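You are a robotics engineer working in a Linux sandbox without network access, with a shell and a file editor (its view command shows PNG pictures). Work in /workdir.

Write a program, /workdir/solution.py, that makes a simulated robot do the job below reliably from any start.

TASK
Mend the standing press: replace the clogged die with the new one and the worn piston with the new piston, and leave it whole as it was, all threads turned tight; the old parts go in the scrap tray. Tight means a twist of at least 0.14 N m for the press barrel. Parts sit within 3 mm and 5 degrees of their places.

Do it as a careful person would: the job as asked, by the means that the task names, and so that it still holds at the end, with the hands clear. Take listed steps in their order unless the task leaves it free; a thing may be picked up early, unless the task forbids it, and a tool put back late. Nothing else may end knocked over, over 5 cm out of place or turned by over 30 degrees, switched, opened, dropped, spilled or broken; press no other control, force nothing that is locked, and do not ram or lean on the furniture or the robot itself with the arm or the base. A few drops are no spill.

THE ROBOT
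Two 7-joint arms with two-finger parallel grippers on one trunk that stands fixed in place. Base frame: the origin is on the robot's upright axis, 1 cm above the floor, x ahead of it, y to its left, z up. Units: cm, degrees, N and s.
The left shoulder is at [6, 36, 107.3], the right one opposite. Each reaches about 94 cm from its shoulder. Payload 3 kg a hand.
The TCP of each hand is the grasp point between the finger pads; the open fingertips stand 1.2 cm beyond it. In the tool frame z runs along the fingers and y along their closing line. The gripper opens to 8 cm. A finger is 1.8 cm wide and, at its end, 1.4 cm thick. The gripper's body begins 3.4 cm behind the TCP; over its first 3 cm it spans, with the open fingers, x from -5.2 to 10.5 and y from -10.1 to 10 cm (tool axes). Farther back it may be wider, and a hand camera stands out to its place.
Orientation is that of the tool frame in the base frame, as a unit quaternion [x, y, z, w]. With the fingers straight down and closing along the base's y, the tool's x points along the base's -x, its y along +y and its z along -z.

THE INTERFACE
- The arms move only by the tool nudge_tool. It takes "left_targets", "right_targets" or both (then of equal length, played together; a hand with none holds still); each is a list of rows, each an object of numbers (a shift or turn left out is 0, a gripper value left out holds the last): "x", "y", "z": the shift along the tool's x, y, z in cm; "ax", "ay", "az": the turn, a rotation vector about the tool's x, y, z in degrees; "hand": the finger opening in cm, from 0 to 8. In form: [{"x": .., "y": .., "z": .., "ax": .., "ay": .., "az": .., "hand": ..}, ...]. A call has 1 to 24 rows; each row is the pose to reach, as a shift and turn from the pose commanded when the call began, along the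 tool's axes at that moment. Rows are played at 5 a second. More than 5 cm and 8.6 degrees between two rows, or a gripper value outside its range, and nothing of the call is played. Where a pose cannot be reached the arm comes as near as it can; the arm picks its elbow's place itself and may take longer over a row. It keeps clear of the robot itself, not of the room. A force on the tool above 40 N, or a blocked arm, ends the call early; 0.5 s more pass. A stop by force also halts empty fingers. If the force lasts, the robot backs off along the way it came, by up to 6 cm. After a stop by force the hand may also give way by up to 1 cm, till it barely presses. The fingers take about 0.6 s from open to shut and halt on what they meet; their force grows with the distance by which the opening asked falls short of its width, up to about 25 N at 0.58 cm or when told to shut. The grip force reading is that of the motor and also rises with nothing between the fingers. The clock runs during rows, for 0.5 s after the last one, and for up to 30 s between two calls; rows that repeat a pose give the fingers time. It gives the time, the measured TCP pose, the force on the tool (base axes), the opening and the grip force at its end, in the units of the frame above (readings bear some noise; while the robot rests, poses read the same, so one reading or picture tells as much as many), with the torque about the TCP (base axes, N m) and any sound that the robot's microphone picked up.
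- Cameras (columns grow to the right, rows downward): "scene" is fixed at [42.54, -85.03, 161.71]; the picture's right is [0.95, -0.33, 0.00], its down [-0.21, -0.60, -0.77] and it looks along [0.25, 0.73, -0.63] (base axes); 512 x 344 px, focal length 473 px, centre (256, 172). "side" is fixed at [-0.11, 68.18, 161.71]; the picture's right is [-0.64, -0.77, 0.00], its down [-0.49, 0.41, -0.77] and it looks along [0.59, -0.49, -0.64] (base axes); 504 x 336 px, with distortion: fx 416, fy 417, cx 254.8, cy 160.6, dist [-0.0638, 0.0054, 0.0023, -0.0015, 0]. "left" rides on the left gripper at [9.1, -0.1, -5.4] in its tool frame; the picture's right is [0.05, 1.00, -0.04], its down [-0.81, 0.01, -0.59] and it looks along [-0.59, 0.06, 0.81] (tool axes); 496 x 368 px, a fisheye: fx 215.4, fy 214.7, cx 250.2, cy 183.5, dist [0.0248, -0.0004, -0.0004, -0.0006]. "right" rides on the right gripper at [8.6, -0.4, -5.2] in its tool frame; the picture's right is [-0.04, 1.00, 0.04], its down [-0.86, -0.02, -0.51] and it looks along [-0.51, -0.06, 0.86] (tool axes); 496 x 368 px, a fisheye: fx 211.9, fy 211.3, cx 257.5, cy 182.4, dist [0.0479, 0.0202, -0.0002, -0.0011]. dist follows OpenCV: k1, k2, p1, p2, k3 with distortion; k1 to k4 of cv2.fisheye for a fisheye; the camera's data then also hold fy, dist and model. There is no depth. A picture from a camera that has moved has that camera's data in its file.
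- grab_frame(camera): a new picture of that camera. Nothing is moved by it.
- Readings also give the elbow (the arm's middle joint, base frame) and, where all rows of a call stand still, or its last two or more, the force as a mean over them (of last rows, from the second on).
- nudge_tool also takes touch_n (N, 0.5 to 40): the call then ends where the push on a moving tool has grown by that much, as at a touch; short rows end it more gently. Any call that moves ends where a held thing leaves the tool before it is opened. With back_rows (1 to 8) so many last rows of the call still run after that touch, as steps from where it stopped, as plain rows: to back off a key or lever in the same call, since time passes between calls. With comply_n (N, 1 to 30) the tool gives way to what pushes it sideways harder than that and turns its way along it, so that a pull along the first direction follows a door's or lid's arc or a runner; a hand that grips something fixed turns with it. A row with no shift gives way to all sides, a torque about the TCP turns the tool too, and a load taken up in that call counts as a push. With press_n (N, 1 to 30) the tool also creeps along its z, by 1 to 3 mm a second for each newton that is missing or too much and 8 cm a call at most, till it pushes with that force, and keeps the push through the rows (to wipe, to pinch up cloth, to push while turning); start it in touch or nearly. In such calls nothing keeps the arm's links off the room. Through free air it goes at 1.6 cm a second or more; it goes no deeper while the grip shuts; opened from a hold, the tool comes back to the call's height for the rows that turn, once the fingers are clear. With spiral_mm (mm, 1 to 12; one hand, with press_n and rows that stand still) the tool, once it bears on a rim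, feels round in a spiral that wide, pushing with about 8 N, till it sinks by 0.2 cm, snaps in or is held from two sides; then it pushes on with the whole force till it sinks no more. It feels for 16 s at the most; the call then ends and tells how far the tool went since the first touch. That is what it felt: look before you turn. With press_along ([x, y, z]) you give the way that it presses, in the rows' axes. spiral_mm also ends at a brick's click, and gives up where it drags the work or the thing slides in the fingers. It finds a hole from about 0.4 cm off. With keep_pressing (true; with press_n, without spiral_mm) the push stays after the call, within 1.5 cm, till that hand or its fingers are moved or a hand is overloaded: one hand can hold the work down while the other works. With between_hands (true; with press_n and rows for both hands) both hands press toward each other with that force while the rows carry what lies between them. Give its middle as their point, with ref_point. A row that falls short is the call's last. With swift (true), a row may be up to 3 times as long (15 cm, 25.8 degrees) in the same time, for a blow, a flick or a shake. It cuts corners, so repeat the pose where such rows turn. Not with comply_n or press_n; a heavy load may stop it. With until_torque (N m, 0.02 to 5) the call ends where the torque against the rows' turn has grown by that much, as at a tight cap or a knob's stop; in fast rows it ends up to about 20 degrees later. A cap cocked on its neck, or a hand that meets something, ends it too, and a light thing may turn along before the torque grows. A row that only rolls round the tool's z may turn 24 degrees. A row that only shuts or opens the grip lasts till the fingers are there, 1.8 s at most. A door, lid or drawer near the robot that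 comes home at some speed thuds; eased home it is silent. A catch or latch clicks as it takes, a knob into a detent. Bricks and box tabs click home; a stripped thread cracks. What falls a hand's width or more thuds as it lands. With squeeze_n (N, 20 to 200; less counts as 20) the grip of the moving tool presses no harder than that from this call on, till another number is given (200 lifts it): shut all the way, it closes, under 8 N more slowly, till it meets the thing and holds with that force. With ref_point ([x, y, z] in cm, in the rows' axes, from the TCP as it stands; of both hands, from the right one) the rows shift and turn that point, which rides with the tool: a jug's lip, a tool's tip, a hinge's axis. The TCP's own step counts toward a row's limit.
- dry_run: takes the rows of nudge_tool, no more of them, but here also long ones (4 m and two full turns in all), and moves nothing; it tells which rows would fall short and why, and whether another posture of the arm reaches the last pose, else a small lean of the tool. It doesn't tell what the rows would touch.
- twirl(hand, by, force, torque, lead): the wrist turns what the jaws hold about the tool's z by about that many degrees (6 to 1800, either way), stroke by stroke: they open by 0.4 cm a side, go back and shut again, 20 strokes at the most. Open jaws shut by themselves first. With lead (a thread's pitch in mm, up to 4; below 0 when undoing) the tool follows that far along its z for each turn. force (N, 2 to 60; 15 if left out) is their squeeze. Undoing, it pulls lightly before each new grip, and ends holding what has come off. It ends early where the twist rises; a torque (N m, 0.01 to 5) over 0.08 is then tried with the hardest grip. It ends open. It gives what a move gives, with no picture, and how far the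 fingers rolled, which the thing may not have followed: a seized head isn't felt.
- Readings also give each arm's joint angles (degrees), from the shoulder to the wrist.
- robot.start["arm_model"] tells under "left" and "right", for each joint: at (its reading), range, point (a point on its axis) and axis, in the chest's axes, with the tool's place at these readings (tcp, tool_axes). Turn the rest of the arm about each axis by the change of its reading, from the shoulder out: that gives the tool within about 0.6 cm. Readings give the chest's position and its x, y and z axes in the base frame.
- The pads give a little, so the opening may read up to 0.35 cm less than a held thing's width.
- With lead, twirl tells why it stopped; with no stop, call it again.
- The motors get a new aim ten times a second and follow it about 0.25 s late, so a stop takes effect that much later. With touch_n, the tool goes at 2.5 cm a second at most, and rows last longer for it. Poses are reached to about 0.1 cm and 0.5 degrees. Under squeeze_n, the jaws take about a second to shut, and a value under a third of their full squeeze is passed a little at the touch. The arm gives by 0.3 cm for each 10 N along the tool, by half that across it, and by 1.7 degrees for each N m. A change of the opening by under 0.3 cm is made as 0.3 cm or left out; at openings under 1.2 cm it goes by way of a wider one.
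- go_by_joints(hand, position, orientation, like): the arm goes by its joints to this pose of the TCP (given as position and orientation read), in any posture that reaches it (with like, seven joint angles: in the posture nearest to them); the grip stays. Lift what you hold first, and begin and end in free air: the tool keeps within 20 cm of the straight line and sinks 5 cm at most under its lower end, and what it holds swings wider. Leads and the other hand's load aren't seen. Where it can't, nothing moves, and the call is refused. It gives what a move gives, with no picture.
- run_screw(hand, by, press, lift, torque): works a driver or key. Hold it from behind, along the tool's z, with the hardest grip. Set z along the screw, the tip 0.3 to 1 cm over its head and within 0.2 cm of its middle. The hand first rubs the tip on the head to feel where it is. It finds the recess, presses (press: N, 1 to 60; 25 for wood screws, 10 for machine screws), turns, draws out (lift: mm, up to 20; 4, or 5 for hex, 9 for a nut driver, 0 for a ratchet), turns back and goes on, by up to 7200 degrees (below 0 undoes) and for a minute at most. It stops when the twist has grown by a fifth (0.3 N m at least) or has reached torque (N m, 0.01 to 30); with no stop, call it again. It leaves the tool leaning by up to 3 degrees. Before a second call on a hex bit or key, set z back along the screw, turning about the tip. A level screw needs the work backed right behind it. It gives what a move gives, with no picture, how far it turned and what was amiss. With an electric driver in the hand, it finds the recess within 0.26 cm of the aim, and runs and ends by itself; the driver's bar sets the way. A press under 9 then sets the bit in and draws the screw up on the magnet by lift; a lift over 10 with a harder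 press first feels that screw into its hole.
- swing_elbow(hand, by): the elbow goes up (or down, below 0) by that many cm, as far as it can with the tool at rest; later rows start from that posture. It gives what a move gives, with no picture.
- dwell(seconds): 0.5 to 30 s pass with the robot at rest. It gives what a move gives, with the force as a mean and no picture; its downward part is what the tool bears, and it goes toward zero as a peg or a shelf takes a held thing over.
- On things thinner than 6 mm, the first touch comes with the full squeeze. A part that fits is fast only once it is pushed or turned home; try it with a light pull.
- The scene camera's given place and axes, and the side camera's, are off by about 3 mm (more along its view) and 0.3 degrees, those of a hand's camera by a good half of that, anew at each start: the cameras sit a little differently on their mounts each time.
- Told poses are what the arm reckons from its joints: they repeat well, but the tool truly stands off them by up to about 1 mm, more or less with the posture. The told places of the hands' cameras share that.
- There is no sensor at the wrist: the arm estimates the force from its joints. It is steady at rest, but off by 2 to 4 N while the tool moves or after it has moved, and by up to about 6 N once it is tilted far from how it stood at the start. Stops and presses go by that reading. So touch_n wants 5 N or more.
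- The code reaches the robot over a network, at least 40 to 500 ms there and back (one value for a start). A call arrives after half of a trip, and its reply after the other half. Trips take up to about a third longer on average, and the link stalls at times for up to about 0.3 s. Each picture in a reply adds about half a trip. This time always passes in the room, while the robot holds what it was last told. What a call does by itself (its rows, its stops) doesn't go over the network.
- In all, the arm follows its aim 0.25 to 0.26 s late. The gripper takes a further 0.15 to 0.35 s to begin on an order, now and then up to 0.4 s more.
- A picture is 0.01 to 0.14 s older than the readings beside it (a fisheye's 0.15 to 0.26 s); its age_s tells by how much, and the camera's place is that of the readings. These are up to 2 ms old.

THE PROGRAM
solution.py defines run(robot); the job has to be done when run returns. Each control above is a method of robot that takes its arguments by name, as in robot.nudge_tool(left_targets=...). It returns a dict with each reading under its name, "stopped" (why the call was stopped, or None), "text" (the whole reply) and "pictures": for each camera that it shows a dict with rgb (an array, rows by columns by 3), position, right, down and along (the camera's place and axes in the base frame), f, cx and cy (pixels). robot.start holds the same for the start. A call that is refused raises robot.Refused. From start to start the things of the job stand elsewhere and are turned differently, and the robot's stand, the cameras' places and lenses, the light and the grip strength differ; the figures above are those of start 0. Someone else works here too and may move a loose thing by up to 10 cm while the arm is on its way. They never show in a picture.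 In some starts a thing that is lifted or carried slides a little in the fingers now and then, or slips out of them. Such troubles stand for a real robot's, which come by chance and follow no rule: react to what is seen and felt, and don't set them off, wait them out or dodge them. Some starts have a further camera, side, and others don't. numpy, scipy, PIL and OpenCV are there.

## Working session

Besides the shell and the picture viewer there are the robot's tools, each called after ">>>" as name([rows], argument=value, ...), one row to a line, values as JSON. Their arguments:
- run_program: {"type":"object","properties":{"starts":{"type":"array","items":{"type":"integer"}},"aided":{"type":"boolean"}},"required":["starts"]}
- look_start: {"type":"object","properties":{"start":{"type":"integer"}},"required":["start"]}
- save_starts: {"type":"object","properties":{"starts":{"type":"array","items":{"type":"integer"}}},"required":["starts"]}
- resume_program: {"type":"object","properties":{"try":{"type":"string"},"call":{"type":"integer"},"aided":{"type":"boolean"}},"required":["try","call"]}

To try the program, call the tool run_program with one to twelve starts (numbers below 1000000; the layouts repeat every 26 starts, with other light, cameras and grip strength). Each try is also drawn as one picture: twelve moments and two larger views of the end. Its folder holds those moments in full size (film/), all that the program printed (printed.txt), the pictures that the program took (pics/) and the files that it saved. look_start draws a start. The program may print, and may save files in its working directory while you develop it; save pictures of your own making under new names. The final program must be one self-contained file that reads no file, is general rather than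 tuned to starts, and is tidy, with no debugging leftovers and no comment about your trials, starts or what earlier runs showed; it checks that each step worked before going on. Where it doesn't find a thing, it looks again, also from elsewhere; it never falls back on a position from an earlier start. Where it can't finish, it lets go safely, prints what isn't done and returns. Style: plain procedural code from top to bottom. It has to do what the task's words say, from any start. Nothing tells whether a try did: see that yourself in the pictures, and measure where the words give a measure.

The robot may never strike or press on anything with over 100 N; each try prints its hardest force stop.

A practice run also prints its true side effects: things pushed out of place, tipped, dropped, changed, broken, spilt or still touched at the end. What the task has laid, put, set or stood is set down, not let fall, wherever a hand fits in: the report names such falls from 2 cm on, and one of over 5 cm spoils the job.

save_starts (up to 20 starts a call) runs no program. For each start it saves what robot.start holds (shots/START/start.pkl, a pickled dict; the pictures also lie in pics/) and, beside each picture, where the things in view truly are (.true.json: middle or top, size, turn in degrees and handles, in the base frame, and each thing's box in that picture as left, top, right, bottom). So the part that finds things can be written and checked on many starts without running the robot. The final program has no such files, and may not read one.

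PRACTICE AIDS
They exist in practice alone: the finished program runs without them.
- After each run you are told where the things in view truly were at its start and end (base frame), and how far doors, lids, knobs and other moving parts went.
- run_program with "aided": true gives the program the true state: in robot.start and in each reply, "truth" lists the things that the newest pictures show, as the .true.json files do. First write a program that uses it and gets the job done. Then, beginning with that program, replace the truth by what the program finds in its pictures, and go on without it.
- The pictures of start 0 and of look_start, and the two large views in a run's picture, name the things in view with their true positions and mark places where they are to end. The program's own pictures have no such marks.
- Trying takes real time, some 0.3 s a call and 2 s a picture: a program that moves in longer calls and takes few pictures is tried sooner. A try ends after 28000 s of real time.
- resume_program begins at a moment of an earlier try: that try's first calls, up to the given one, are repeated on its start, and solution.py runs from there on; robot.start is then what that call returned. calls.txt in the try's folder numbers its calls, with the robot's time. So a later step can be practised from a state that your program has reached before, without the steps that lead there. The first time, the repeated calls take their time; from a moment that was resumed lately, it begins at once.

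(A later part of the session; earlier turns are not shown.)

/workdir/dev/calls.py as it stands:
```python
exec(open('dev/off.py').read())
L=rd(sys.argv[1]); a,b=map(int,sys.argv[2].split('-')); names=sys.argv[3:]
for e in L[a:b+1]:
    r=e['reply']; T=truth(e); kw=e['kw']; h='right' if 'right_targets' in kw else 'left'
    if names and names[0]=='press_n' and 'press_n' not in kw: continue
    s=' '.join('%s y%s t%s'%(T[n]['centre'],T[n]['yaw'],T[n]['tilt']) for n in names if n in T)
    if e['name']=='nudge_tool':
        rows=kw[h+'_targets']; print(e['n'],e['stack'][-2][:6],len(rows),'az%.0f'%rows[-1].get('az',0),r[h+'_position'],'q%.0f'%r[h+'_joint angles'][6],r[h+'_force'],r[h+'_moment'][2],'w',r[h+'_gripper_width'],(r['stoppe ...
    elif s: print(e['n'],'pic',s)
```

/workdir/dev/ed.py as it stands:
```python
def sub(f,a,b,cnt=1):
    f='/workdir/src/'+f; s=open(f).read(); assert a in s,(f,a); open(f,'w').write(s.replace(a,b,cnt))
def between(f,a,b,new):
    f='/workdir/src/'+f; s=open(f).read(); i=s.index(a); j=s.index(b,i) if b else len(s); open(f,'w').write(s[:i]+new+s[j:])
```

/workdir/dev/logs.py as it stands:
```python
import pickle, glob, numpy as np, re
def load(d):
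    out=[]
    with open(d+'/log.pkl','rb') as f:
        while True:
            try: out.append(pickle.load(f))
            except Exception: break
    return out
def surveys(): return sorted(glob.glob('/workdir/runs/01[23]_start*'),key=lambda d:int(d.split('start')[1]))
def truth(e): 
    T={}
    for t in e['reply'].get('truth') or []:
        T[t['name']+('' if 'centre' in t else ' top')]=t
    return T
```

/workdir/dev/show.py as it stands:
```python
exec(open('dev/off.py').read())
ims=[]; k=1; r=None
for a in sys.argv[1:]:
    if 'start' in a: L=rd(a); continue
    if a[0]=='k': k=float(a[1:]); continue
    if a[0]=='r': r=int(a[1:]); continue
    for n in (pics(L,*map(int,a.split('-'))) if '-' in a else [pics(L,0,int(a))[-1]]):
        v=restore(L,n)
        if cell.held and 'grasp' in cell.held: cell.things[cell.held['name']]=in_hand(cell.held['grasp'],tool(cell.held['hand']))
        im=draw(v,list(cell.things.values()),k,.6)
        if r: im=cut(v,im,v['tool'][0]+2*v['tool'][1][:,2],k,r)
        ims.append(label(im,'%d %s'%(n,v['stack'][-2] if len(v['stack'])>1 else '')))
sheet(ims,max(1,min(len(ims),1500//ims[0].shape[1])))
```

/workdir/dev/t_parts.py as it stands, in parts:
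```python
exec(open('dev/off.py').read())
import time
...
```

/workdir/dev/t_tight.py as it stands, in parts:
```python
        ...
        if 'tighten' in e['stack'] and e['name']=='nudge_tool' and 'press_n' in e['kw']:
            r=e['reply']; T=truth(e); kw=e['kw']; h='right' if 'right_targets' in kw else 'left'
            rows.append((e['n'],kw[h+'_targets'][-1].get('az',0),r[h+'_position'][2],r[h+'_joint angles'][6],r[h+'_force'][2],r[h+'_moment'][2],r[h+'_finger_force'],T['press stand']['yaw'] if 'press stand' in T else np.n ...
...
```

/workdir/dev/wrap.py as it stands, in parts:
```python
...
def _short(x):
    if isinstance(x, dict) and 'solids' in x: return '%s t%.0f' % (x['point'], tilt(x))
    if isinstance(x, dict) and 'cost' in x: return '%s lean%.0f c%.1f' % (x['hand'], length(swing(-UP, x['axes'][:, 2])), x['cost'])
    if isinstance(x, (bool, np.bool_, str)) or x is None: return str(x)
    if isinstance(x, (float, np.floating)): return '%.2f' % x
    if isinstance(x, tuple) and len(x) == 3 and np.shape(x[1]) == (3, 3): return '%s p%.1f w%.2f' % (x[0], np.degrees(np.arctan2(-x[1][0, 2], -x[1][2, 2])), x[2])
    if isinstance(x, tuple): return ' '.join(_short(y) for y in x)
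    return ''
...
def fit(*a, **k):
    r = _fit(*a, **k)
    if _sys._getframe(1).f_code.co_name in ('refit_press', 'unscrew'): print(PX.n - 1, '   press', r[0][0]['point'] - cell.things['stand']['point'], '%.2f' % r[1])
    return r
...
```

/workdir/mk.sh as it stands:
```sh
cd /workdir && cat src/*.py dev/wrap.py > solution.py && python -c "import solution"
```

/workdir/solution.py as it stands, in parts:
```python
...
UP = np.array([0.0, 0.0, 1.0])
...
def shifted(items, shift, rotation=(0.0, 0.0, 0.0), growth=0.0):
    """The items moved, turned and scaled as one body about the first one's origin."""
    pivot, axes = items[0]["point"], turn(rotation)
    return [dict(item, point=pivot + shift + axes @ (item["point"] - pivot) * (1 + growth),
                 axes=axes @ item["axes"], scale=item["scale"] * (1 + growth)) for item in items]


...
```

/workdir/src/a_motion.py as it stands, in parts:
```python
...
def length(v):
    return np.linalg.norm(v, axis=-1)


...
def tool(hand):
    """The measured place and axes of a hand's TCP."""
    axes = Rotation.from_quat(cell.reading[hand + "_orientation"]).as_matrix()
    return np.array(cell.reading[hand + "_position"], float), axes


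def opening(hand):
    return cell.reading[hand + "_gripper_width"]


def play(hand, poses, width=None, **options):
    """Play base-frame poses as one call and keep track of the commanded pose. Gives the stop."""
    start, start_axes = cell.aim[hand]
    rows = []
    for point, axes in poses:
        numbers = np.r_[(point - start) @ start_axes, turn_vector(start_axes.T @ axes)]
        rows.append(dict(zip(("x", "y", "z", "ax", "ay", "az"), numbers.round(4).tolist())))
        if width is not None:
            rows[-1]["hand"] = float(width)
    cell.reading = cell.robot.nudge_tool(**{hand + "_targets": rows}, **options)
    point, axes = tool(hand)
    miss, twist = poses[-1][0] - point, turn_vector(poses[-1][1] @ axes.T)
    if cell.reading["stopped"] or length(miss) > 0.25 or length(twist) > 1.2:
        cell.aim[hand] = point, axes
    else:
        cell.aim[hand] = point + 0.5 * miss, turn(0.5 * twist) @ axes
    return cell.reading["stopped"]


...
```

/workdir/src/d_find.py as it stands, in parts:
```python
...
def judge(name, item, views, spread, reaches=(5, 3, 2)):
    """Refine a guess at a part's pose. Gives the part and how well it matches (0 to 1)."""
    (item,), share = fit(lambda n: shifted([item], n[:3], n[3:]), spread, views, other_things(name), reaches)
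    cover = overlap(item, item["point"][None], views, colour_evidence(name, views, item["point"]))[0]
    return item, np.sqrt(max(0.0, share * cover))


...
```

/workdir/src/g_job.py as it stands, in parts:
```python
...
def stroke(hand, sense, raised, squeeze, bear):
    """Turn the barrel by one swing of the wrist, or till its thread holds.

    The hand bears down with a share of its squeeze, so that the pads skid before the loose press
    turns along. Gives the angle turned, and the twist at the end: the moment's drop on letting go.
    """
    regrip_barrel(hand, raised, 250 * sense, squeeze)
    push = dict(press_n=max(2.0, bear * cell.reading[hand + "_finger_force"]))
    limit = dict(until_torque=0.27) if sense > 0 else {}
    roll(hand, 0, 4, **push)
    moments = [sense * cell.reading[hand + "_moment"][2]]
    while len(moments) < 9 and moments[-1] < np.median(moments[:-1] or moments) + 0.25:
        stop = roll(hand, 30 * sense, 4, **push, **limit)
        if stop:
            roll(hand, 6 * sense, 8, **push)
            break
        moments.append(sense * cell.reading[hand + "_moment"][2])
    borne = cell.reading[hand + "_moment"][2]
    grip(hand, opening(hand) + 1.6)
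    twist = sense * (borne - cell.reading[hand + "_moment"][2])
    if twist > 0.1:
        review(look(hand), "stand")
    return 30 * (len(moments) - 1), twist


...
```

```bash
cd /workdir && python - <<'E'
exec(open('/workdir/dev/ed.py').read())
between('d_find.py','    items = [item for cover, item in guesses[:6]','    if not grounded:','''    spread = [1, 1, 1e-4, 1e-4, 1e-4, 10] if grounded else [1, 1, 1, 10, 10, 10]
    reaches = (9, 7, 5, 3, 2) if grounded or shape == "bar" else (5, 3, 2)
    found = [judge(name, item, views, spread, reaches) for cover, item in guesses[:6] if cover > 0.7 * guesses[0][0]]
    if shape == "block":
        found += [judge(name, shifted([item], 0, UP * 180)[0], views, spread) for item, _ in found]
''')
E
(python dev/t_parts.py 27 31 34 > /tmp/a.txt &  python dev/t_parts.py 35 37 > /tmp/b.txt; wait); cat /tmp/a.txt /tmp/b.txt | sed 's/\[[^]]*\]//g; s/  */ /g'; python dev/t_plan.py 27 31 34 35 37 46| sed 's/| L0([0-9.]*) L0([0-9.]*)/ok/g'; sed -i "s/'refit_press', 'unscrew'/'refit_press', 'comes_free'/" dev/wrap.py; sh mk.sh; python -m pyflakes solution.py 2>&1 | head
```

```text
27 blk-180 0.86 | t0/0 0.80 | t0/0 0.86 blk-180 0.86 18s
31 blk-180 0.79 | t0/0 0.77 | t0/0 0.71 blk-180 0.81 20s
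34 blk-180 0.82 | t0/0 0.80 | t0/0 0.84 blk-180 0.83 15s
35 blk179 0.82 | t0/0 0.77 | t0/0 0.85 blk179 0.84 19s
37 blk180 0.75 | t0/0 0.78 | t0/0 0.83 blk180 0.82 17s
27 bar L0>0(5.4) worn p R0>0(1.3) barrel L0>0(1.1) clogge R0>0(1.3) ok ok ok ok 6s
31 bar R0>0(8.7) worn p R0>0(0.7) barrel L0>0(1.1) clogge R0>12(1.1) ok ok ok ok 7s
34 bar L0>0(3.3) worn p R20>20(4.1) barrel L0>0(1.1) clogge L0>24(9.2) ok ok ok ok 7s
35 bar L0>0(7.5) worn p R0>0(1.0) barrel L10>10(1.9) clogge R0>0(2.0) ok ok new pi L10>10(2.1) ok ok 7s
37 bar L0>0(5.4) worn p R30>30(13.6) barrel L10>10(1.6) clogge R0>24(17.6) ok ok ok ok 4s
46 bar L10>10(11.2) worn p R20>20(4.2) barrel L0>0(0.4) clogge L0>24(9.9) new di L28>0(3.9) ok ok new pi NONE new pi L7>8(4.1) new pi L48>40(4.7) ok ok 9s
python3.13: No module named pyflakes
```

>>> run_program(starts=[2,3,4,6,8,11,17,20,22,10], aided=true)

```text
start 2: the program ran to its end; ended at 1048 s after 608 calls; force stops 0; side effects: none; picture: runs/017_start2/film.png
truly, at the start (base frame, cm): press stand middle [62.3, 14.1, 81.8], turned -68.0 degrees; new die middle [65.5, 36.5, 76.0], turned 169.0 degrees; new piston middle [76.2, 41.7, 75.5], turned 92.0 degrees; press bar middle [62.3, 14.1, 88.1], turned -68.0 degrees; press barrel middle [62.3, 14.1, 82.1], turned -68.0 degrees; worn piston middle [62.3, 14.1, 83.9], turned -68.0 degrees; scrap tray top [82.2, -4.7, 74.5], turned -92.0 degrees; spares block middle [68.5, 35.2, 75.5], turned -90.0 degrees; folded red t-shirt middle [61.5, 59.8, 77.2], turned -77.0 degrees
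truly, at the end (base frame, cm): press stand middle [62.4, 14.2, 81.8], turned -68.0 degrees; new piston middle [62.4, 14.2, 83.9], turned -34.0 degrees; press bar middle [62.4, 14.2, 88.1], turned -68.0 degrees; press barrel middle [62.4, 14.2, 82.0], turned 16.0 degrees; clogged die middle [79.1, -4.0, 75.2], turned -109.0 degrees; worn piston middle [84.2, -7.3, 78.0], turned -100.0 degrees; scrap tray top [82.2, -4.7, 74.5], turned -92.0 degrees; folded red t-shirt middle [61.5, 59.8, 77.2], turned -77.0 degrees; folded white t-shirt middle [61.1, 60.1, 75.1], turned -79.0 degrees; spares block middle [68.5, 35.2, 75.5], turned -90.0 degrees
The press is mended. | 609 calls 1292 s

start 3: the program ran to its end; ended at 966 s after 545 calls; force stops 0; side effects: none; picture: runs/017_start3/film.png
truly, at the start (base frame, cm): press stand middle [61.8, 12.0, 82.0], turned -89.0 degrees; new die middle [76.3, 37.9, 76.6], turned -23.0 degrees; new piston middle [69.0, 33.1, 78.1], turned 79.0 degrees; press bar middle [61.8, 12.0, 87.9], turned -89.0 degrees; press barrel middle [61.8, 12.0, 82.3], turned 129.0 degrees; worn piston middle [61.8, 12.0, 84.0], turned -89.0 degrees; scrap tray top [73.9, -9.1, 75.2], turned -89.0 degrees; scrap tray middle [73.9, -9.1, 76.2], turned -89.0 degrees; metal ring mould middle [76.2, 8.6, 75.9], turned -93.0 degrees; square tray middle [74.3, -35.5, 76.1], turned -84.0 degrees; metal ring mould middle [89.7, -18.0, 75.9], turned -157.0 degrees
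truly, at the end (base frame, cm): press stand middle [61.9, 12.1, 82.0], turned -90.0 degrees; new die middle [61.9, 12.2, 80.1], turned -81.0 degrees; new piston middle [61.9, 12.2, 84.0], turned 49.0 degrees; press bar middle [62.0, 12.1, 87.9], turned -89.0 degrees; press barrel middle [61.9, 12.1, 82.2], turned 11.0 degrees; clogged die middle [73.9, -6.2, 75.9], turned -50.0 degrees; worn piston middle [71.3, -11.9, 78.5], turned -108.0 degrees; scrap tray top [73.9, -9.1, 75.2], turned -89.0 degrees; folded red t-shirt middle [65.9, 56.1, 77.9], turned -82.0 degrees; folded white t-shirt middle [65.6, 56.5, 75.9], turned -85.0 degrees; spares block middle [73.3, 37.1, 76.1], turned -70.0 degrees; square tray middle [74.3, -35.5, 76.1], turned -84.0 degrees
The press is mended. | 546 calls 1224 s

start 4: the program ran to its end; ended at 1512 s after 844 calls; force stops 0; side effects: none; picture: runs/017_start4/film.png
truly, at the start (base frame, cm): press stand middle [67.3, 14.2, 81.0], turned -96.0 degrees; new die middle [86.9, 29.4, 74.2], turned 13.0 degrees; new piston middle [87.4, 18.5, 74.8], turned 72.0 degrees; press bar middle [67.3, 14.2, 87.3], turned -96.0 degrees; press barrel middle [67.3, 14.2, 81.4], turned 151.0 degrees; worn piston middle [67.3, 14.2, 83.2], turned -96.0 degrees; scrap tray top [77.8, -21.0, 73.9], turned -99.0 degrees; scrap tray middle [77.8, -21.0, 74.9], turned -99.0 degrees; metal ring mould middle [77.5, -2.5, 74.4], turned -109.0 degrees; square tray middle [62.7, -43.0, 74.9], turned -100.0 degrees; metal ring mould middle [81.8, -35.7, 74.4], turned 170.0 degrees; ring post middle [90.6, -40.1, 79.2], turned -115.0 degrees
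truly, at the end (base frame, cm): press stand middle [67.5, 14.2, 81.0], turned -96.0 degrees; new die middle [67.5, 14.2, 79.1], turned 33.0 degrees; new piston middle [67.6, 14.3, 83.2], turned 173.0 degrees; press bar middle [67.5, 14.2, 87.3], turned -96.0 degrees; press barrel middle [67.5, 14.2, 81.3], turned -135.0 degrees; clogged die middle [74.2, -19.9, 74.6], turned -150.0 degrees; worn piston middle [81.0, -24.3, 77.3], turned -129.0 degrees; scrap tray top [77.8, -21.0, 73.9], turned -99.0 degrees; square tray middle [62.7, -43.0, 74.9], turned -100.0 degrees
The press is mended. | 845 calls 1688 s

start 6: the program ran to its end; ended at 922 s after 571 calls; force stops 0; side effects: none; picture: runs/017_start6/film.png
truly, at the start (base frame, cm): press stand middle [60.8, 7.2, 80.8], turned -75.0 degrees; new die middle [66.6, 32.0, 75.3], turned 127.0 degrees; new piston middle [71.5, 35.0, 78.0], turned -1.0 degrees; press bar middle [60.8, 7.2, 86.9], turned -75.0 degrees; press barrel middle [60.8, 7.2, 81.3], turned -97.0 degrees; worn piston middle [60.8, 7.2, 82.9], turned -75.0 degrees; scrap tray top [78.5, -10.2, 73.9], turned -63.0 degrees; spares block middle [67.9, 35.2, 74.8], turned -74.0 degrees; folded red t-shirt middle [62.4, 53.8, 76.6], turned -79.0 degrees; folded white t-shirt middle [62.0, 54.1, 74.5], turned -82.0 degrees
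truly, at the end (base frame, cm): press stand middle [61.0, 7.3, 80.8], turned -75.0 degrees; new die middle [61.0, 7.3, 78.9], turned -158.0 degrees; new piston middle [61.0, 7.3, 82.9], turned -26.0 degrees; press bar middle [61.0, 7.2, 86.9], turned -75.0 degrees; press barrel middle [61.0, 7.3, 81.1], turned 106.0 degrees; clogged die middle [76.9, -7.8, 74.6], turned -10.0 degrees; worn piston middle [76.7, -14.7, 77.3], turned -90.0 degrees; scrap tray top [78.5, -10.2, 73.9], turned -63.0 degrees; folded red t-shirt middle [62.4, 53.8, 76.6], turned -79.0 degrees; folded white t-shirt middle [62.0, 54.1, 74.5], turned -82.0 degrees; spares block middle [67.9, 35.2, 74.8], turned -74.0 degrees
The press is mended. | 572 calls 1191 s

start 8: the program ran to its end; ended at 1004 s after 623 calls; force stops 0; side effects: none; picture: runs/017_start8/film.png
truly, at the start (base frame, cm): press stand middle [68.7, 16.5, 81.6], turned -85.0 degrees; new die middle [71.1, 35.2, 76.2], turned -42.0 degrees; new piston middle [65.5, 40.1, 77.7], turned -17.0 degrees; press bar middle [68.7, 16.5, 87.6], turned -85.0 degrees; press barrel middle [68.7, 16.5, 81.9], turned -85.0 degrees; worn piston middle [68.7, 16.5, 83.7], turned -85.0 degrees; scrap tray top [79.9, -7.3, 74.9], turned -89.0 degrees; scrap tray middle [79.9, -7.3, 75.9], turned -89.0 degrees; square tray middle [78.6, -30.2, 75.7], turned -79.0 degrees; spares block middle [71.4, 39.0, 75.7], turned -98.0 degrees; folded red t-shirt middle [64.4, 59.6, 77.5], turned -78.0 degrees; folded white t-shirt middle [64.0, 59.9, 75.5], turned -81.0 degrees; metal ring mould middle [95.1, -18.7, 75.4], turned -164.0 degrees
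truly, at the end (base frame, cm): press stand middle [68.9, 16.6, 81.6], turned -86.0 degrees; new die middle [68.9, 16.6, 79.8], turned -2.0 degrees; new piston middle [68.9, 16.7, 83.7], turned -32.0 degrees; press bar middle [68.9, 16.6, 87.6], turned -86.0 degrees; press barrel middle [68.9, 16.6, 81.9], turned 155.0 degrees; clogged die middle [77.9, -8.5, 75.5], turned -93.0 degrees; worn piston middle [76.1, -3.4, 78.1], turned -70.0 degrees; scrap tray top [79.9, -7.3, 74.9], turned -89.0 degrees; folded red t-shirt middle [64.4, 59.6, 77.5], turned -78.0 degrees; folded white t-shirt middle [64.0, 59.9, 75.5], turned -81.0 degrees; spares block middle [71.4, 39.0, 75.7], turned -98.0 degrees
The press is mended. | 624 calls 1249 s

start 11: the program ran to its end; ended at 1101 s after 670 calls; force stops 0; side effects: none; picture: runs/017_start11/film.png
truly, at the start (base frame, cm): press stand middle [71.3, 9.1, 81.4], turned -83.0 degrees; new die middle [78.9, 29.8, 75.2], turned 17.0 degrees; new piston middle [70.5, 36.8, 78.2], turned 48.0 degrees; press bar middle [71.3, 9.1, 88.1], turned -83.0 degrees; press barrel middle [71.3, 9.1, 81.7], turned -83.0 degrees; worn piston middle [71.3, 9.1, 83.7], turned -83.0 degrees; scrap tray top [88.2, -7.0, 73.6], turned -78.0 degrees; spares block middle [74.4, 34.9, 74.7], turned -80.0 degrees; folded red t-shirt middle [69.4, 56.4, 76.3], turned -80.0 degrees; folded white t-shirt middle [69.1, 56.7, 74.2], turned -83.0 degrees
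truly, at the end (base frame, cm): press stand middle [71.3, 9.0, 81.4], turned -84.0 degrees; new die middle [71.3, 9.0, 79.2], turned 73.0 degrees; new piston middle [71.3, 9.0, 83.7], turned 24.0 degrees; press bar middle [71.2, 8.9, 88.1], turned -84.0 degrees; press barrel middle [71.3, 9.0, 81.6], turned 51.0 degrees; clogged die middle [84.8, -5.6, 74.3], turned 54.0 degrees; worn piston middle [88.8, -9.6, 77.3], turned -108.0 degrees; scrap tray top [88.2, -6.9, 73.6], turned -78.0 degrees; folded red t-shirt middle [69.4, 56.4, 76.3], turned -80.0 degrees; folded white t-shirt middle [69.1, 56.7, 74.2], turned -83.0 degrees
The press is mended. | 671 calls 1345 s

start 17: the program ran to its end; ended at 1658 s after 912 calls; force stops 0; side effects: none; picture: runs/017_start17/film.png
truly, at the start (base frame, cm): press stand middle [71.1, 15.9, 82.0], turned -74.0 degrees; new die middle [73.0, 40.2, 75.9], turned -33.0 degrees; new piston middle [81.9, 30.1, 75.3], turned -163.0 degrees; press bar middle [71.1, 15.9, 88.7], turned -74.0 degrees; press barrel middle [71.1, 15.9, 82.3], turned -74.0 degrees; worn piston middle [71.1, 15.9, 84.3], turned -74.0 degrees; scrap tray top [82.3, -5.4, 74.2], turned -72.0 degrees; scrap tray middle [82.3, -5.4, 75.2], turned -72.0 degrees; folded red t-shirt middle [67.2, 59.8, 77.0], turned -76.0 degrees; spares block middle [74.8, 40.9, 75.3], turned -71.0 degrees; folded white t-shirt middle [66.8, 60.1, 74.9], turned -79.0 degrees
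truly, at the end (base frame, cm): press stand middle [70.8, 16.0, 82.0], turned -73.0 degrees; new die middle [70.9, 16.0, 79.9], turned 42.0 degrees; new piston middle [70.9, 16.0, 84.3], turned 82.0 degrees; press bar middle [70.9, 16.0, 88.7], turned -73.0 degrees; press barrel middle [70.8, 16.0, 82.3], turned 70.0 degrees; clogged die middle [78.9, -6.5, 75.0], turned -40.0 degrees; worn piston middle [83.9, -6.5, 77.9], turned -106.0 degrees; scrap tray top [82.3, -5.4, 74.2], turned -72.0 degrees; folded red t-shirt middle [67.2, 59.8, 77.0], turned -76.0 degrees; folded white t-shirt middle [66.8, 60.1, 74.9], turned -79.0 degrees; spares block middle [74.8, 40.9, 75.3], turned -71.0 degrees
The press is mended. | 913 calls 1809 s

start 20: the program ran to its end; ended at 1756 s after 957 calls; force stops 0; side effects: none; picture: runs/017_start20/film.png
truly, at the start (base frame, cm): press stand middle [73.1, 12.0, 81.2], turned -73.0 degrees; new die middle [72.0, 39.6, 74.5], turned -131.0 degrees; new piston middle [77.9, 33.9, 74.5], turned 87.0 degrees; press bar middle [73.1, 12.0, 87.9], turned -73.0 degrees; press barrel middle [73.1, 12.0, 81.5], turned -73.0 degrees; worn piston middle [73.1, 12.0, 83.5], turned -73.0 degrees; scrap tray top [74.6, -12.2, 73.5], turned -90.0 degrees; scrap tray middle [74.6, -12.2, 74.4], turned -90.0 degrees; spares block middle [67.6, 35.4, 74.6], turned -74.0 degrees; metal ring mould middle [74.8, 9.5, 74.2], turned -88.0 degrees; square tray middle [75.5, -33.6, 74.5], turned -79.0 degrees; folded red t-shirt middle [61.0, 56.1, 76.2], turned -78.0 degrees; folded white t-shirt middle [60.6, 56.4, 74.2], turned -80.0 degrees
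truly, at the end (base frame, cm): press stand middle [73.0, 12.2, 81.2], turned -72.0 degrees; new die middle [73.0, 12.3, 79.1], turned -9.0 degrees; new piston middle [76.0, 35.9, 74.5], turned 164.0 degrees; press bar middle [60.0, 10.1, 73.9], turned -62.0 degrees; press barrel middle [73.0, 12.2, 81.5], turned 64.0 degrees; clogged die middle [72.2, -10.5, 74.2], turned 131.0 degrees; worn piston middle [77.7, -9.6, 77.2], turned -60.0 degrees; scrap tray top [74.6, -12.2, 73.5], turned -90.0 degrees; folded red t-shirt middle [61.0, 56.1, 76.2], turned -78.0 degrees; folded white t-shirt middle [60.6, 56.4, 74.2], turned -80.0 degrees; spares block middle [67.6, 35.4, 74.6], turned -74.0 degrees
Stopped, as too many tries. Not done: install new piston, install bar, inspect bar, scrap  | 958 calls 2208 s

start 22: the program ran to its end; ended at 1111 s after 682 calls; force stops 0; side effects: none; picture: runs/017_start22/film.png
truly, at the start (base frame, cm): press stand middle [68.5, -7.5, 81.1], turned -91.0 degrees; new die middle [83.9, 20.7, 75.2], turned 136.0 degrees; new piston middle [72.8, 14.1, 74.6], turned 119.0 degrees; press bar middle [68.5, -7.5, 87.5], turned -91.0 degrees; press barrel middle [68.5, -7.5, 81.4], turned -91.0 degrees; worn piston middle [68.5, -7.5, 83.3], turned -91.0 degrees; scrap tray top [82.4, -26.6, 73.7], turned -97.0 degrees; spares block middle [81.5, 16.7, 74.7], turned -73.0 degrees; folded red t-shirt middle [78.9, 38.6, 76.4], turned -91.0 degrees
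truly, at the end (base frame, cm): press stand middle [68.6, -7.4, 81.1], turned -91.0 degrees; new die middle [68.5, -7.4, 79.0], turned -59.0 degrees; new piston middle [68.6, -7.4, 83.3], turned -88.0 degrees; press bar middle [68.6, -7.5, 87.5], turned -92.0 degrees; press barrel middle [68.6, -7.4, 81.4], turned -143.0 degrees; clogged die middle [82.8, -28.7, 74.4], turned 120.0 degrees; worn piston middle [80.1, -22.9, 77.2], turned -100.0 degrees; scrap tray top [82.4, -26.6, 73.7], turned -97.0 degrees; square tray middle [71.8, -53.4, 74.7], turned -95.0 degrees
The press is mended. | 683 calls 1327 s

start 10: the program ran to its end; ended at 1302 s after 755 calls; force stops 0; side effects: none; picture: runs/017_start10/film.png
truly, at the start (base frame, cm): press stand middle [69.0, 19.7, 81.2], turned -85.0 degrees; new die middle [69.1, 41.0, 75.2], turned -151.0 degrees; new piston middle [78.9, 45.5, 74.6], turned 95.0 degrees; press bar middle [69.0, 19.7, 87.9], turned -85.0 degrees; press barrel middle [69.0, 19.7, 81.5], turned -85.0 degrees; worn piston middle [69.0, 19.7, 83.5], turned -85.0 degrees; scrap tray top [80.3, -2.3, 73.6], turned -67.0 degrees; spares block middle [70.3, 43.5, 74.6], turned -85.0 degrees
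truly, at the end (base frame, cm): press stand middle [69.1, 19.9, 81.2], turned -85.0 degrees; new die middle [69.0, 19.9, 79.1], turned 124.0 degrees; new piston middle [69.1, 19.9, 83.5], turned -143.0 degrees; press bar middle [69.1, 19.9, 87.9], turned -85.0 degrees; press barrel middle [69.1, 19.9, 81.5], turned -70.0 degrees; clogged die middle [76.9, -3.5, 74.3], turned 150.0 degrees; worn piston middle [82.6, 2.6, 77.2], turned 120.0 degrees; scrap tray top [80.3, -2.3, 73.6], turned -67.0 degrees; folded red t-shirt middle [61.5, 63.9, 76.3], turned -75.0 degrees; folded white t-shirt middle [61.2, 64.2, 74.2], turned -77.0 degrees; spares block middle [70.3, 43.5, 74.6], turned -85.0 degrees
The press is mended. | 756 calls 1526 s
```

```bash
cd /workdir && cat > dev/sum.sh <<'E'
for d in runs/$1_start*; do echo "== ${d#*start}: twists $(grep stroke $d/out.txt | awk '$6>0.1{printf "%s@%s ",$6,$1} $5<240&&$6<=0.1{n++} END{printf "false%d",n}') feel $(grep ' feel ' $d/out.txt | awk '{printf "%s ",$NF}') pecks $(awk '/== mate/{if(m)printf "%d ",c; m=1;c=0;on=1} /== (install|inspect|pick)|stroke| feel /{on=0} / lower /{if(on)c++} END{printf "%d",c}' $d/out.txt)"; grep -v "^[0-9]" $d/out.txt | grep -v "is mended" | cut -c1-150 | uniq -c; grep "STOP\|SOUND" $d/out.txt | cut -c1-170; done
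E
sh dev/sum.sh 017
```

```text
== 10: twists false12 feel 0.24 0.01 0.00 0.02 0.02  pecks 3 1 2 3 3
      1 install new piston: the left hand stopped on its way (stopped in row 8 (left hand): the held thing left the tool; the commanded pose is now the measur
      1 install new piston: the left hand stopped on its way (stopped in row 1 (left hand): the held thing left the tool; the commanded pose is now the measur
538   STOP stopped in row 8 (left hand): the held thing left the tool; the commanded pose is now the measured one ['install', 'put_aside', 'transfer', 'set_down', 'travel
618   STOP stopped in row 1 (left hand): the held thing left the tool; the commanded pose is now the measured one ['install', 'put_aside', 'transfer', 'set_down', 'travel
== 11: twists false18 feel 0.14 -0.01 -0.01 0.03 0.01  pecks 3 2 3 3
      2 scrap clogged die: not seen in place: clogged die
== 17: twists false14 feel 0.12 -0.01 -0.01 0.01 0.00  pecks 0 3 2 0 3 3
      1 install new die: the left hand stopped on its way (stopped in row 4 (left hand): the held thing left the tool; the commanded pose is now the measured 
      1 install new piston: the left hand stopped on its way (stopped in row 3 (left hand): the held thing left the tool; the commanded pose is now the measur
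      1 install new piston: lifting the new piston was stopped (stopped in row 6 (left hand): the held thing left the tool; the commanded pose is now the meas
      1 install new piston: the left hand stopped on its way (stopped in row 4 (left hand): the held thing left the tool; the commanded pose is now the measur
      1 install new piston: lifting the new piston was stopped (stopped in row 7 (left hand): the held thing left the tool; the commanded pose is now the meas
342   STOP stopped in row 4 (left hand): the held thing left the tool; the commanded pose is now the measured one ['install', 'mate', 'travel', 'fly', 'move', 'play']
572   STOP stopped in row 3 (left hand): the held thing left the tool; the commanded pose is now the measured one ['install', 'put_aside', 'transfer', 'set_down', 'travel
609   STOP stopped in row 6 (left hand): the held thing left the tool; the commanded pose is now the measured one ['install', 'put_aside', 'transfer', 'pick', 'draw_out',
702   STOP stopped in row 4 (left hand): the held thing left the tool; the commanded pose is now the measured one ['install', 'mate', 'travel', 'fly', 'move', 'play']
747   STOP stopped in row 7 (left hand): the held thing left the tool; the commanded pose is now the measured one ['install', 'put_aside', 'transfer', 'pick', 'draw_out',
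== 2: twists false14 feel 0.30 0.01 -0.00 -0.01 0.02  pecks 3 2 3 3
== 20: twists false16 feel -0.09 0.01 -0.03  pecks 10 10
      1 install new die: the hand met something on its way to the new die
     10 install new piston: the hand met something on its way to the new piston
      1 Stopped, as too many tries. Not done: install new piston, install bar, inspect bar, scrap worn piston, scrap clogged die
== 22: twists false13 feel -0.06 0.00 -0.02 -0.00 0.00  pecks 4 2 3 3
      1 tighten barrel: not seen in place: barrel
== 3: twists false13 feel -0.11 0.00 0.00 0.01 0.02  pecks 3 2 3 3
== 4: twists false13 feel -0.03 0.02 -0.01 0.01 0.00  pecks 1 0 3 2 3 3
      1 install new die: lifting the new die was stopped (stopped in row 7 (left hand): the held thing left the tool; the commanded pose is now the measured o
      1 install new die: the left hand stopped on its way (stopped in row 4 (left hand): the held thing left the tool; the commanded pose is now the measured 
      1 install new die: not seen in place: new die
      1 install new piston: the left hand stopped on its way (stopped in row 1 (left hand): the held thing left the tool; the commanded pose is now the measur
298   STOP stopped in row 7 (left hand): the held thing left the tool; the commanded pose is now the measured one ['install', 'put_aside', 'transfer', 'pick', 'draw_out',
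385   STOP stopped in row 4 (left hand): the held thing left the tool; the commanded pose is now the measured one ['install', 'mate', 'travel', 'fly', 'move', 'play']
677   STOP stopped in row 1 (left hand): the held thing left the tool; the commanded pose is now the measured one ['install', 'put_aside', 'transfer', 'set_down', 'travel
== 6: twists false16 feel -0.14 0.00 -0.01 0.03 0.01  pecks 3 2 3 3
== 8: twists false12 feel 0.09 0.03 -0.00 -0.01 -0.03  pecks 4 2 3 3
```

```bash
cd /workdir && sed -i "s/    if isinstance(x, (float, np.floating))/    if isinstance(x, int): return str(x)\n    if isinstance(x, (float, np.floating))/" dev/wrap.py; for d in runs/017_start*; do echo "${d#*start}: $(grep stroke $d/out.txt | awk '{printf "%s ",$NF}')"; done; cat > dev/o.sh <<'E'
# o.sh tag from to
awk -v a=$2 -v b=$3 '{if($1+0>0)n=$1+0} n>=a&&n<=b' runs/$1/out.txt | cut -c1-125 | sed 's/  */ /g' | grep -v "refit.* 0\.[6-9].$" | grep -v " press \[.* 0\.[7-9].$"
E
sh dev/o.sh 017_start17 330 860
```

```text
10: 0.06 -0.00 -0.04 -0.02 0.01 0.03 -0.01 0.05 -0.03 -0.03 0.24 0.27 
11: 0.04 -0.03 0.02 -0.02 0.03 -0.00 0.04 -0.04 -0.03 0.00 -0.02 0.04 0.41 0.02 0.00 0.04 0.17 0.33 
17: -0.02 -0.00 -0.03 0.01 -0.03 0.05 0.01 0.03 0.00 0.03 -0.06 0.03 0.40 0.25 
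2: -0.04 0.01 -0.01 0.02 0.02 0.04 -0.02 0.03 -0.03 0.02 0.02 0.02 0.33 0.27 
20: 0.08 0.03 -0.02 0.01 0.02 0.01 -0.06 0.02 0.04 0.01 -0.03 0.03 0.01 0.03 0.28 0.25 
22: 0.02 -0.00 -0.00 0.01 0.04 0.01 -0.01 0.00 0.01 0.03 0.00 0.25 0.33 
3: 0.02 -0.00 0.04 0.01 0.03 -0.00 0.03 -0.04 0.00 0.03 -0.01 0.26 0.22 
4: 0.03 0.02 0.01 0.04 0.04 -0.01 0.03 0.03 0.02 0.02 0.04 0.32 0.23 
6: -0.00 0.05 0.02 0.05 0.05 -0.01 -0.02 0.03 -0.01 -0.02 -0.01 0.29 0.09 0.05 0.24 0.30 
8: 0.02 0.01 0.03 -0.01 0.01 0.04 0.00 -0.09 0.01 0.04 0.18 0.29 
330 == install new die t624
330 == pick new die left lean0 c0.6 t624
340 grasp [-0.02 -0. 1.07] p-0.1 w3.05 true [0.07 0.04 0.92] 0
342 == mate new die t645
342 STOP stopped in row 4 (left hand): the held thing left the tool; the commanded pose is now the measured one ['install',
install new die: the left hand stopped on its way (stopped in row 4 (left hand): the held thing left the tool; the commanded 
345 == seek new die t651
355 locate new die -> [72.97 40.54 75.75] t0 0.81
366 locate new die -> [72.96 40.49 75.75] t0 0.81
367 == install new die t688
367 == pick new die left lean0 c0.6 t688
379 grasp [-0.01 0. 1.15] p-0.2 w3.05 true [ 0.09 -0.02 1. ] 0
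381 == mate new die t712
385 check_grasp -> 0.17
385 grasp [-0.03 0. 1.13] p-2.8 w3.05 true [0.06 0.02 1. ] 0
392 lower left -> -0.28
393 lower left -> -0.11
402 lower left -> -0.01
403 feel left -> -0.01
404 == tighten barrel t754
404 == install barrel t754
404 == pick barrel left lean0 c0.0 t754
414 grasp [-0.01 0. 3.84] p0.1 w3.27 true [-0.04 0. 3.72] 0
416 == mate barrel t775
420 check_grasp -> 0.00
420 grasp [-0.01 0. 3.84] p0.1 w3.27 true [-0.03 0.06 3.83] 0
427 lower left -> -0.33
428 lower left -> 0.06
447 stroke left -> 0.01
461 stroke left -> 0.03
476 stroke left -> 0.00
492 stroke left -> 0.03
508 stroke left -> -0.06
523 stroke left -> 0.03
540 stroke left -> 0.40
553 stroke left -> 0.25
559 lower left -> -0.01
560 feel left -> -0.01
561 == install new piston t1018
561 == put_aside new piston t1018
561 == pick new piston left lean4 c0.5 t1018
570 grasp [2.93 0. 0.38] p90.0 w3.00 true [2.9 0.04 0.3 ] 87
572 == set_down t1039
572 STOP stopped in row 3 (left hand): the held thing left the tool; the commanded pose is now the measured one ['install',
install new piston: the left hand stopped on its way (stopped in row 3 (left hand): the held thing left the tool; the command
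575 == seek new piston t1044
585 locate new piston -> [82.94 28.33 75.25] t86 0.80
594 locate new piston -> [82.94 28.35 75.25] t86 0.78
595 == install new piston t1081
595 == put_aside new piston t1081
595 == pick new piston left lean14 c1.2 t1081
608 grasp [-2.93 0. -0.03] p-99.9 w3.05 true [-2.83 0.05 -0.05] 87
609 STOP stopped in row 6 (left hand): the held thing left the tool; the commanded pose is now the measured one ['install',
install new piston: lifting the new piston was stopped (stopped in row 6 (left hand): the held thing left the tool; the comma
612 == seek new piston t1115
621 locate new piston -> [84.17 27.9 75.22] t88 0.81
630 locate new piston -> [84.17 27.91 75.27] t88 0.79
631 == install new piston t1146
631 == put_aside new piston t1146
631 == pick new piston left lean2 c1.8 t1146
639 grasp [-2.95 -0. 0.45] p-90.1 w3.00 true [-2.79 -0.04 0.42] 87
641 == set_down t1167
645 check_grasp -> 0.00
645 grasp [-2.95 -0. 0.45] p-90.1 w3.00 true [-2.78 -0.04 0.44] 87
648 lower left -> -0.05
666 locate new piston -> [63.88 36.02 75.29] t87 0.77
667 == put_aside new piston t1209
667 == pick new piston left lean47 c2.2 t1209
677 grasp [1.85 0. 2.71] p40.0 w3.02 true [1.89 0.07 2.73] 87
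679 == set_down t1234
683 check_grasp -> 0.00
683 grasp [1.85 0. 2.71] p40.0 w3.02 true [1.81 0.12 2.67] 1
686 lower left -> 0.04
692 == pick new piston left lean0 c0.0 t1258
700 grasp [-0.05 0. 3.37] p-0.4 w3.05 true [-0.16 -0.02 3.28] 1
702 == mate new piston t1276
702 STOP stopped in row 4 (left hand): the held thing left the tool; the commanded pose is now the measured one ['install',
install new piston: the left hand stopped on its way (stopped in row 4 (left hand): the held thing left the tool; the command
705 == seek new piston t1281
719 locate new piston -> [76.2 22.54 75.23] t87 0.71
732 locate new piston -> [76.2 22.51 75.24] t86 0.71
733 == install new piston t1326
733 == put_aside new piston t1326
733 == pick new piston left lean11 c4.2 t1326
746 grasp [-1.51 0. 0.49] p90.0 w2.35 true [-1.51 -0.01 0.41] 87
747 STOP stopped in row 7 (left hand): the held thing left the tool; the commanded pose is now the measured one ['install',
install new piston: lifting the new piston was stopped (stopped in row 7 (left hand): the held thing left the tool; the comma
750 == seek new piston t1353
760 locate new piston -> [76.1 22.71 75.2 ] t87 0.76
773 locate new piston -> [76.15 22.75 75.26] t87 0.74
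774 == install new piston t1395
774 == put_aside new piston t1395
774 == pick new piston left lean10 c4.4 t1395
784 grasp [-1.49 0. 0.5 ] p90.3 w2.38 true [-1.54 -0.05 0.47] 87
786 == set_down t1419
790 check_grasp -> 0.00
790 grasp [-1.49 0. 0.5 ] p90.3 w2.38 true [-1.52 0.03 0.48] 88
793 lower left -> 0.02
810 locate new piston -> [62.2 37.87 75.28] t87 0.73
811 == put_aside new piston t1464
811 == pick new piston left lean47 c2.2 t1464
819 grasp [ 1.83 -0. 2.74] p40.1 w3.02 true [ 1.85 -0.04 2.71] 87
821 == set_down t1484
825 check_grasp -> 0.00
825 grasp [ 1.83 -0. 2.74] p40.1 w3.02 true [ 1.9 -0. 2.7] 0
828 lower left -> 0.03
833 refit new piston [ 0.08 -0.1 -0. ] t0.0 0.59
834 == pick new piston left lean0 c0.0 t1507
843 grasp [-0.01 0. 3.42] p0.1 w3.05 true [-0.13 0.04 3.33] 0
845 == mate new piston t1525
849 check_grasp -> 0.00
849 grasp [-0.01 0. 3.42] p0.1 w3.05 true [-0.06 0.03 3.39] 0
854 lower left -> -0.53
856 lower left -> -0.04
```

```bash
cd /workdir && cat > dev/t_slip.py <<'E'
exec(open('dev/off.py').read())
for d in sorted(glob.glob('runs/%s_start*'%sys.argv[1])):
    if 'left the tool' not in open(d+'/out.txt').read(): continue
    L=load(d); g=None
    for e in L:
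        r=e['reply']
        if e['stack'][-2:]==['pick','grip']: g=e
        if 'left the tool' in (r.get('stopped') or ''):
            h='right' if 'right_targets' in e['kw'] else 'left'; p=L[e['n']-1]['reply']; rows=e['kw'][h+'_targets']
            if 'clock' not in p: p=L[e['n']-2]['reply']
            print(d[14:],e['n'],r['stopped'][11:17],'of',len(rows),'step %.1f az %.1f'%(length(np.array([rows[0][k] for k in 'xyz'])),rows[0]['az']),'since grip',np.subtract(r[h+'_position'],g['reply'][h+'_position']),'dt %.1f'%(r['clock']-g['reply']['clock']),'w',g['reply'][h+'_gripper_width'],p[h+'_gripper_width'],r[h+'_gripper_width'],'F',p[h+'_finger_force'],r[h+'_finger_force'])
E
python dev/t_slip.py 017; sh dev/o.sh 017_start20 300 720 | grep -v "stroke\|lower" | head -50
```

```text
10 538 row 8  of 24 step 0.2 az 6.9 since grip [0.47 0.44 5.5 ] dt 6.5 w 3.01 3.01 0.0 F 22.7 18.1
10 618 row 1  of 2 step 2.3 az -0.0 since grip [ 0.05 -0.06  2.69] dt 4.4 w 3.01 3.1 0.0 F 0.1 17.5
17 342 row 4  of 4 step 3.0 az -0.0 since grip [-0.11  0.06 12.53] dt 5.4 w 3.05 3.05 0.0 F 39.6 31.4
17 572 row 3  of 3 step 3.0 az -0.0 since grip [-0.04  0.   11.3 ] dt 5.4 w 3.0 3.0 0.0 F 40.2 28.5
17 609 row 6  of 7 step 0.4 az -0.0 since grip [0.26 0.08 2.3 ] dt 3.6 w 3.05 3.05 0.0 F 40.4 31.2
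17 702 row 4  of 4 step 3.0 az -0.0 since grip [-0.02 -0.08 13.4 ] dt 5.4 w 3.05 3.05 0.0 F 39.9 27.3
17 747 row 7  of 7 step 0.4 az -0.0 since grip [-0.05  0.07  2.32] dt 4.1 w 2.35 2.35 0.0 F 40.2 31.4
4 298 row 7  of 7 step 0.4 az -0.0 since grip [0.01 0.02 2.42] dt 3.5 w 2.84 2.84 0.0 F 37.2 26.5
4 385 row 4  of 5 step 3.0 az 0.0 since grip [-0.03  0.   14.03] dt 5.2 w 2.84 2.84 0.0 F 38.0 27.1
4 677 row 1  of 17 step 1.4 az -5.0 since grip [ 0.34  0.08 14.51] dt 6.1 w 2.81 2.92 0.0 F 0.0 29.8
311 locate clogged die -> [ 72.25 -10.46 74.26] t0 0.87
314 == install new die t589
314 == put_aside new die t589
314 == pick new die left lean23 c2.2 t589
install new die: the hand met something on its way to the new die
324 == seek new die t612
334 locate new die -> [71.99 39.49 74.36] t29 0.84
347 locate new die -> [72.01 39.48 74.53] t31 0.84
348 == install new die t655
348 == put_aside new die t655
348 == pick new die left lean21 c2.2 t655
358 grasp [-0.02 -0. 1.14] p-10.0 w3.10 true [ 0. -0.09 1.16] 31
360 == set_down t679
365 check_grasp -> 0.09
365 grasp [-0. 0.01 1.06] p-10.0 w3.10 true [-0. 0.11 1.12] 3
373 check_grasp -> 0.00
373 grasp [-0. 0.01 1.06] p-10.0 w3.10 true [0.11 0. 1.12] 3
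382 == pick new die left lean0 c0.5 t721
390 grasp [-0. 0. 1.07] p-0.2 w3.04 true [0.33 0.12 0.93] 0
392 == mate new die t736
396 check_grasp -> 0.24
396 grasp [-0.03 0. 1.05] p-4.4 w3.04 true [0.26 0.13 0.93] 0
437 check_grasp -> 0.27
437 grasp [-0. 0. 1.01] p0.1 w3.04 true [0.25 0.16 0.96] 7
437 press [0.01 0.02 0. ] 0.67
453 feel left -> 0.01
454 == tighten barrel t838
454 == install barrel t838
454 == pick barrel left lean0 c0.0 t838
464 grasp [0.01 0. 3.9 ] p0.0 w3.22 true [0.13 0.16 3.82] 0
466 == mate barrel t858
469 check_grasp -> 0.15
469 grasp [0.01 0. 3.74] p0.0 w3.22 true [0.03 0.15 3.8 ] 0
514 check_grasp -> 0.00
514 grasp [0.01 0. 3.74] p0.0 w3.22 true [0.05 0.14 3.82] 0
665 feel left -> -0.03
666 == install new piston t1177
666 == put_aside new piston t1177
666 == pick new piston left lean7 c0.6 t1177
676 grasp [ 2.85 -0. 0.9 ] p79.8 w3.02 true [2.91 0.1 0.95] 87
678 == set_down t1198
680 check_grasp -> 0.88
680 grasp [2.72 0. 1.77] p79.8 w3.02 true [2.68 0.01 1.72] 88
686 check_grasp -> 0.00
686 grasp [2.72 0. 1.77] p79.8 w3.02 true [ 2.93 -0.14 1.74] 88
695 check_grasp -> 0.00
695 grasp [2.72 0. 1.77] p79.8 w3.02 true [2.71 0.02 1.77] 88
711 locate new piston -> [76.04 35.79 74.5 ] t86 0.80
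712 == put_aside new piston t1268
712 == pick new piston left lean46 c2.5 t1268
```

```bash
cd /workdir && sh dev/o.sh 017_start20 360 380 | grep lower; sh dev/o.sh 017_start20 686 960 | grep "pick\|lower"; python dev/calls.py 017_start20 712-722 "new piston" | cut -c1-150; python dev/calls.py 017_start20 366-369 | cut -c1-150;  python dev/calls.py 017_start20 687-691 | cut -c1-150; python dev/calls.py 017_start20 320-323 | cut -c1-150; python dev/show.py 017_start20 320 365 686 711 719 745
```

```text
367 lower left -> 2.76
376 lower left -> 0.22
688 lower left -> 1.13
698 lower left -> 0.00
712 == pick new piston left lean46 c2.5 t1268
741 == pick new piston left lean46 c6.7 t1324
767 == pick new piston left lean46 c10.5 t1374
793 == pick new piston left lean46 c14.4 t1424
819 == pick new piston left lean46 c18.6 t1475
845 == pick new piston left lean46 c22.7 t1526
871 == pick new piston left lean45 c26.4 t1577
897 == pick new piston left lean46 c30.6 t1629
923 == pick new piston left lean46 c34.5 t1681
949 == pick new piston left lean46 c38.5 t1731
712 reach_ 2 az0 [76.0, 35.95, 86.05] q-95 [0.6, 0.9, 0.4] -0.07 w 5.38  [76.0, 35.9, 74.5] y164.0 t87
713 move 2 az0 [75.98, 36.0, 89.57] q-96 [-0.7, 0.7, -0.3] -0.32 w 5.38  [76.0, 35.9, 74.5] y164.0 t87
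714 move 24 az-149 [76.03, 38.47, 89.56] q24 [-0.2, 1.2, 0.4] -0.03 w 5.38  [76.0, 35.9, 74.5] y164.0 t87
715 move 6 az-39 [76.01, 39.07, 89.48] q57 [-1.2, 1.9, 0.2] 0.11 w 5.38  [76.0, 35.9, 74.5] y164.0 t87
716 move 4 az0 [76.02, 38.97, 79.1] q52 [-1.4, 1.8, 1.4] 0.1 w 5.38  [76.0, 35.9, 74.5] y164.0 t87
717 pic [76.0, 35.9, 74.5] y164.0 t87
718 pic [76.0, 35.9, 74.5] y164.0 t87
719 move 1 az0 [76.03, 39.12, 78.08] q52 [-0.7, 2.1, 0.6] 0.3 w 5.38  [76.0, 35.9, 74.5] y164.0 t87
720 move 16 az-0 [76.09, 39.17, 75.65] q51 [-1.3, 2.3, 2.2] 0.25 w 5.38 ped in row 1 [76.0, 35.9, 74.5] y164.0 t87
721 move 6 az0 [76.08, 39.15, 79.57] q53 [-1.2, 1.5, -1.0] 0.06 w 5.38  [76.0, 35.9, 74.5] y164.0 t87
722 views_ 2 az0 [76.09, 39.14, 79.6] q53 [-1.1, 1.4, -0.7] 0.05 w 7.99  [76.0, 35.9, 74.5] y164.0 t87
366 move 1 az0 [76.24, 42.0, 77.79] q1 [-0.3, 0.6, -0.7] -0.11 w 3.08  
367 move 12 az0 [76.24, 42.04, 77.56] q1 [0.9, 2.4, 1.3] 0.0 w 3.08 ped in row 5 
368 move 6 az-0 [76.21, 42.07, 81.47] q1 [0.6, 1.5, -1.2] -0.16 w 3.08  
369 move 7 az0 [76.29, 42.21, 99.8] q-1 [0.2, 1.4, -0.4] -0.28 w 3.08  
687 move 1 az-0 [81.44, 40.49, 78.87] q-140 [-0.4, 1.7, -0.4] -0.15 w 2.99  
688 move 12 az-0 [81.44, 40.61, 77.07] q-139 [0.2, -0.6, 0.6] -0.02 w 2.99 ped in row 1 
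689 move 6 az0 [81.39, 40.56, 81.0] q-140 [0.5, 1.1, 0.7] -0.22 w 2.99  
690 move 7 az-0 [81.32, 40.61, 99.38] q-144 [-0.2, 0.0, 0.6] -0.19 w 2.99  
691 move 24 az-164 [77.66, 39.54, 99.41] q7 [-0.1, 0.9, 0.9] -0.07 w 2.99  
321 move 1 az-1 [72.59, 39.64, 78.56] q-7 [-0.4, 1.3, -0.5] 0.13 w 5.35  
322 move 15 az-0 [72.64, 39.7, 75.8] q-7 [-0.9, 1.7, -1.3] -0.04 w 5.35 ped in row 1 
323 move 6 az0 [72.59, 39.7, 79.85] q-7 [-0.5, 2.1, -0.7] -0.08 w 5.35  
```

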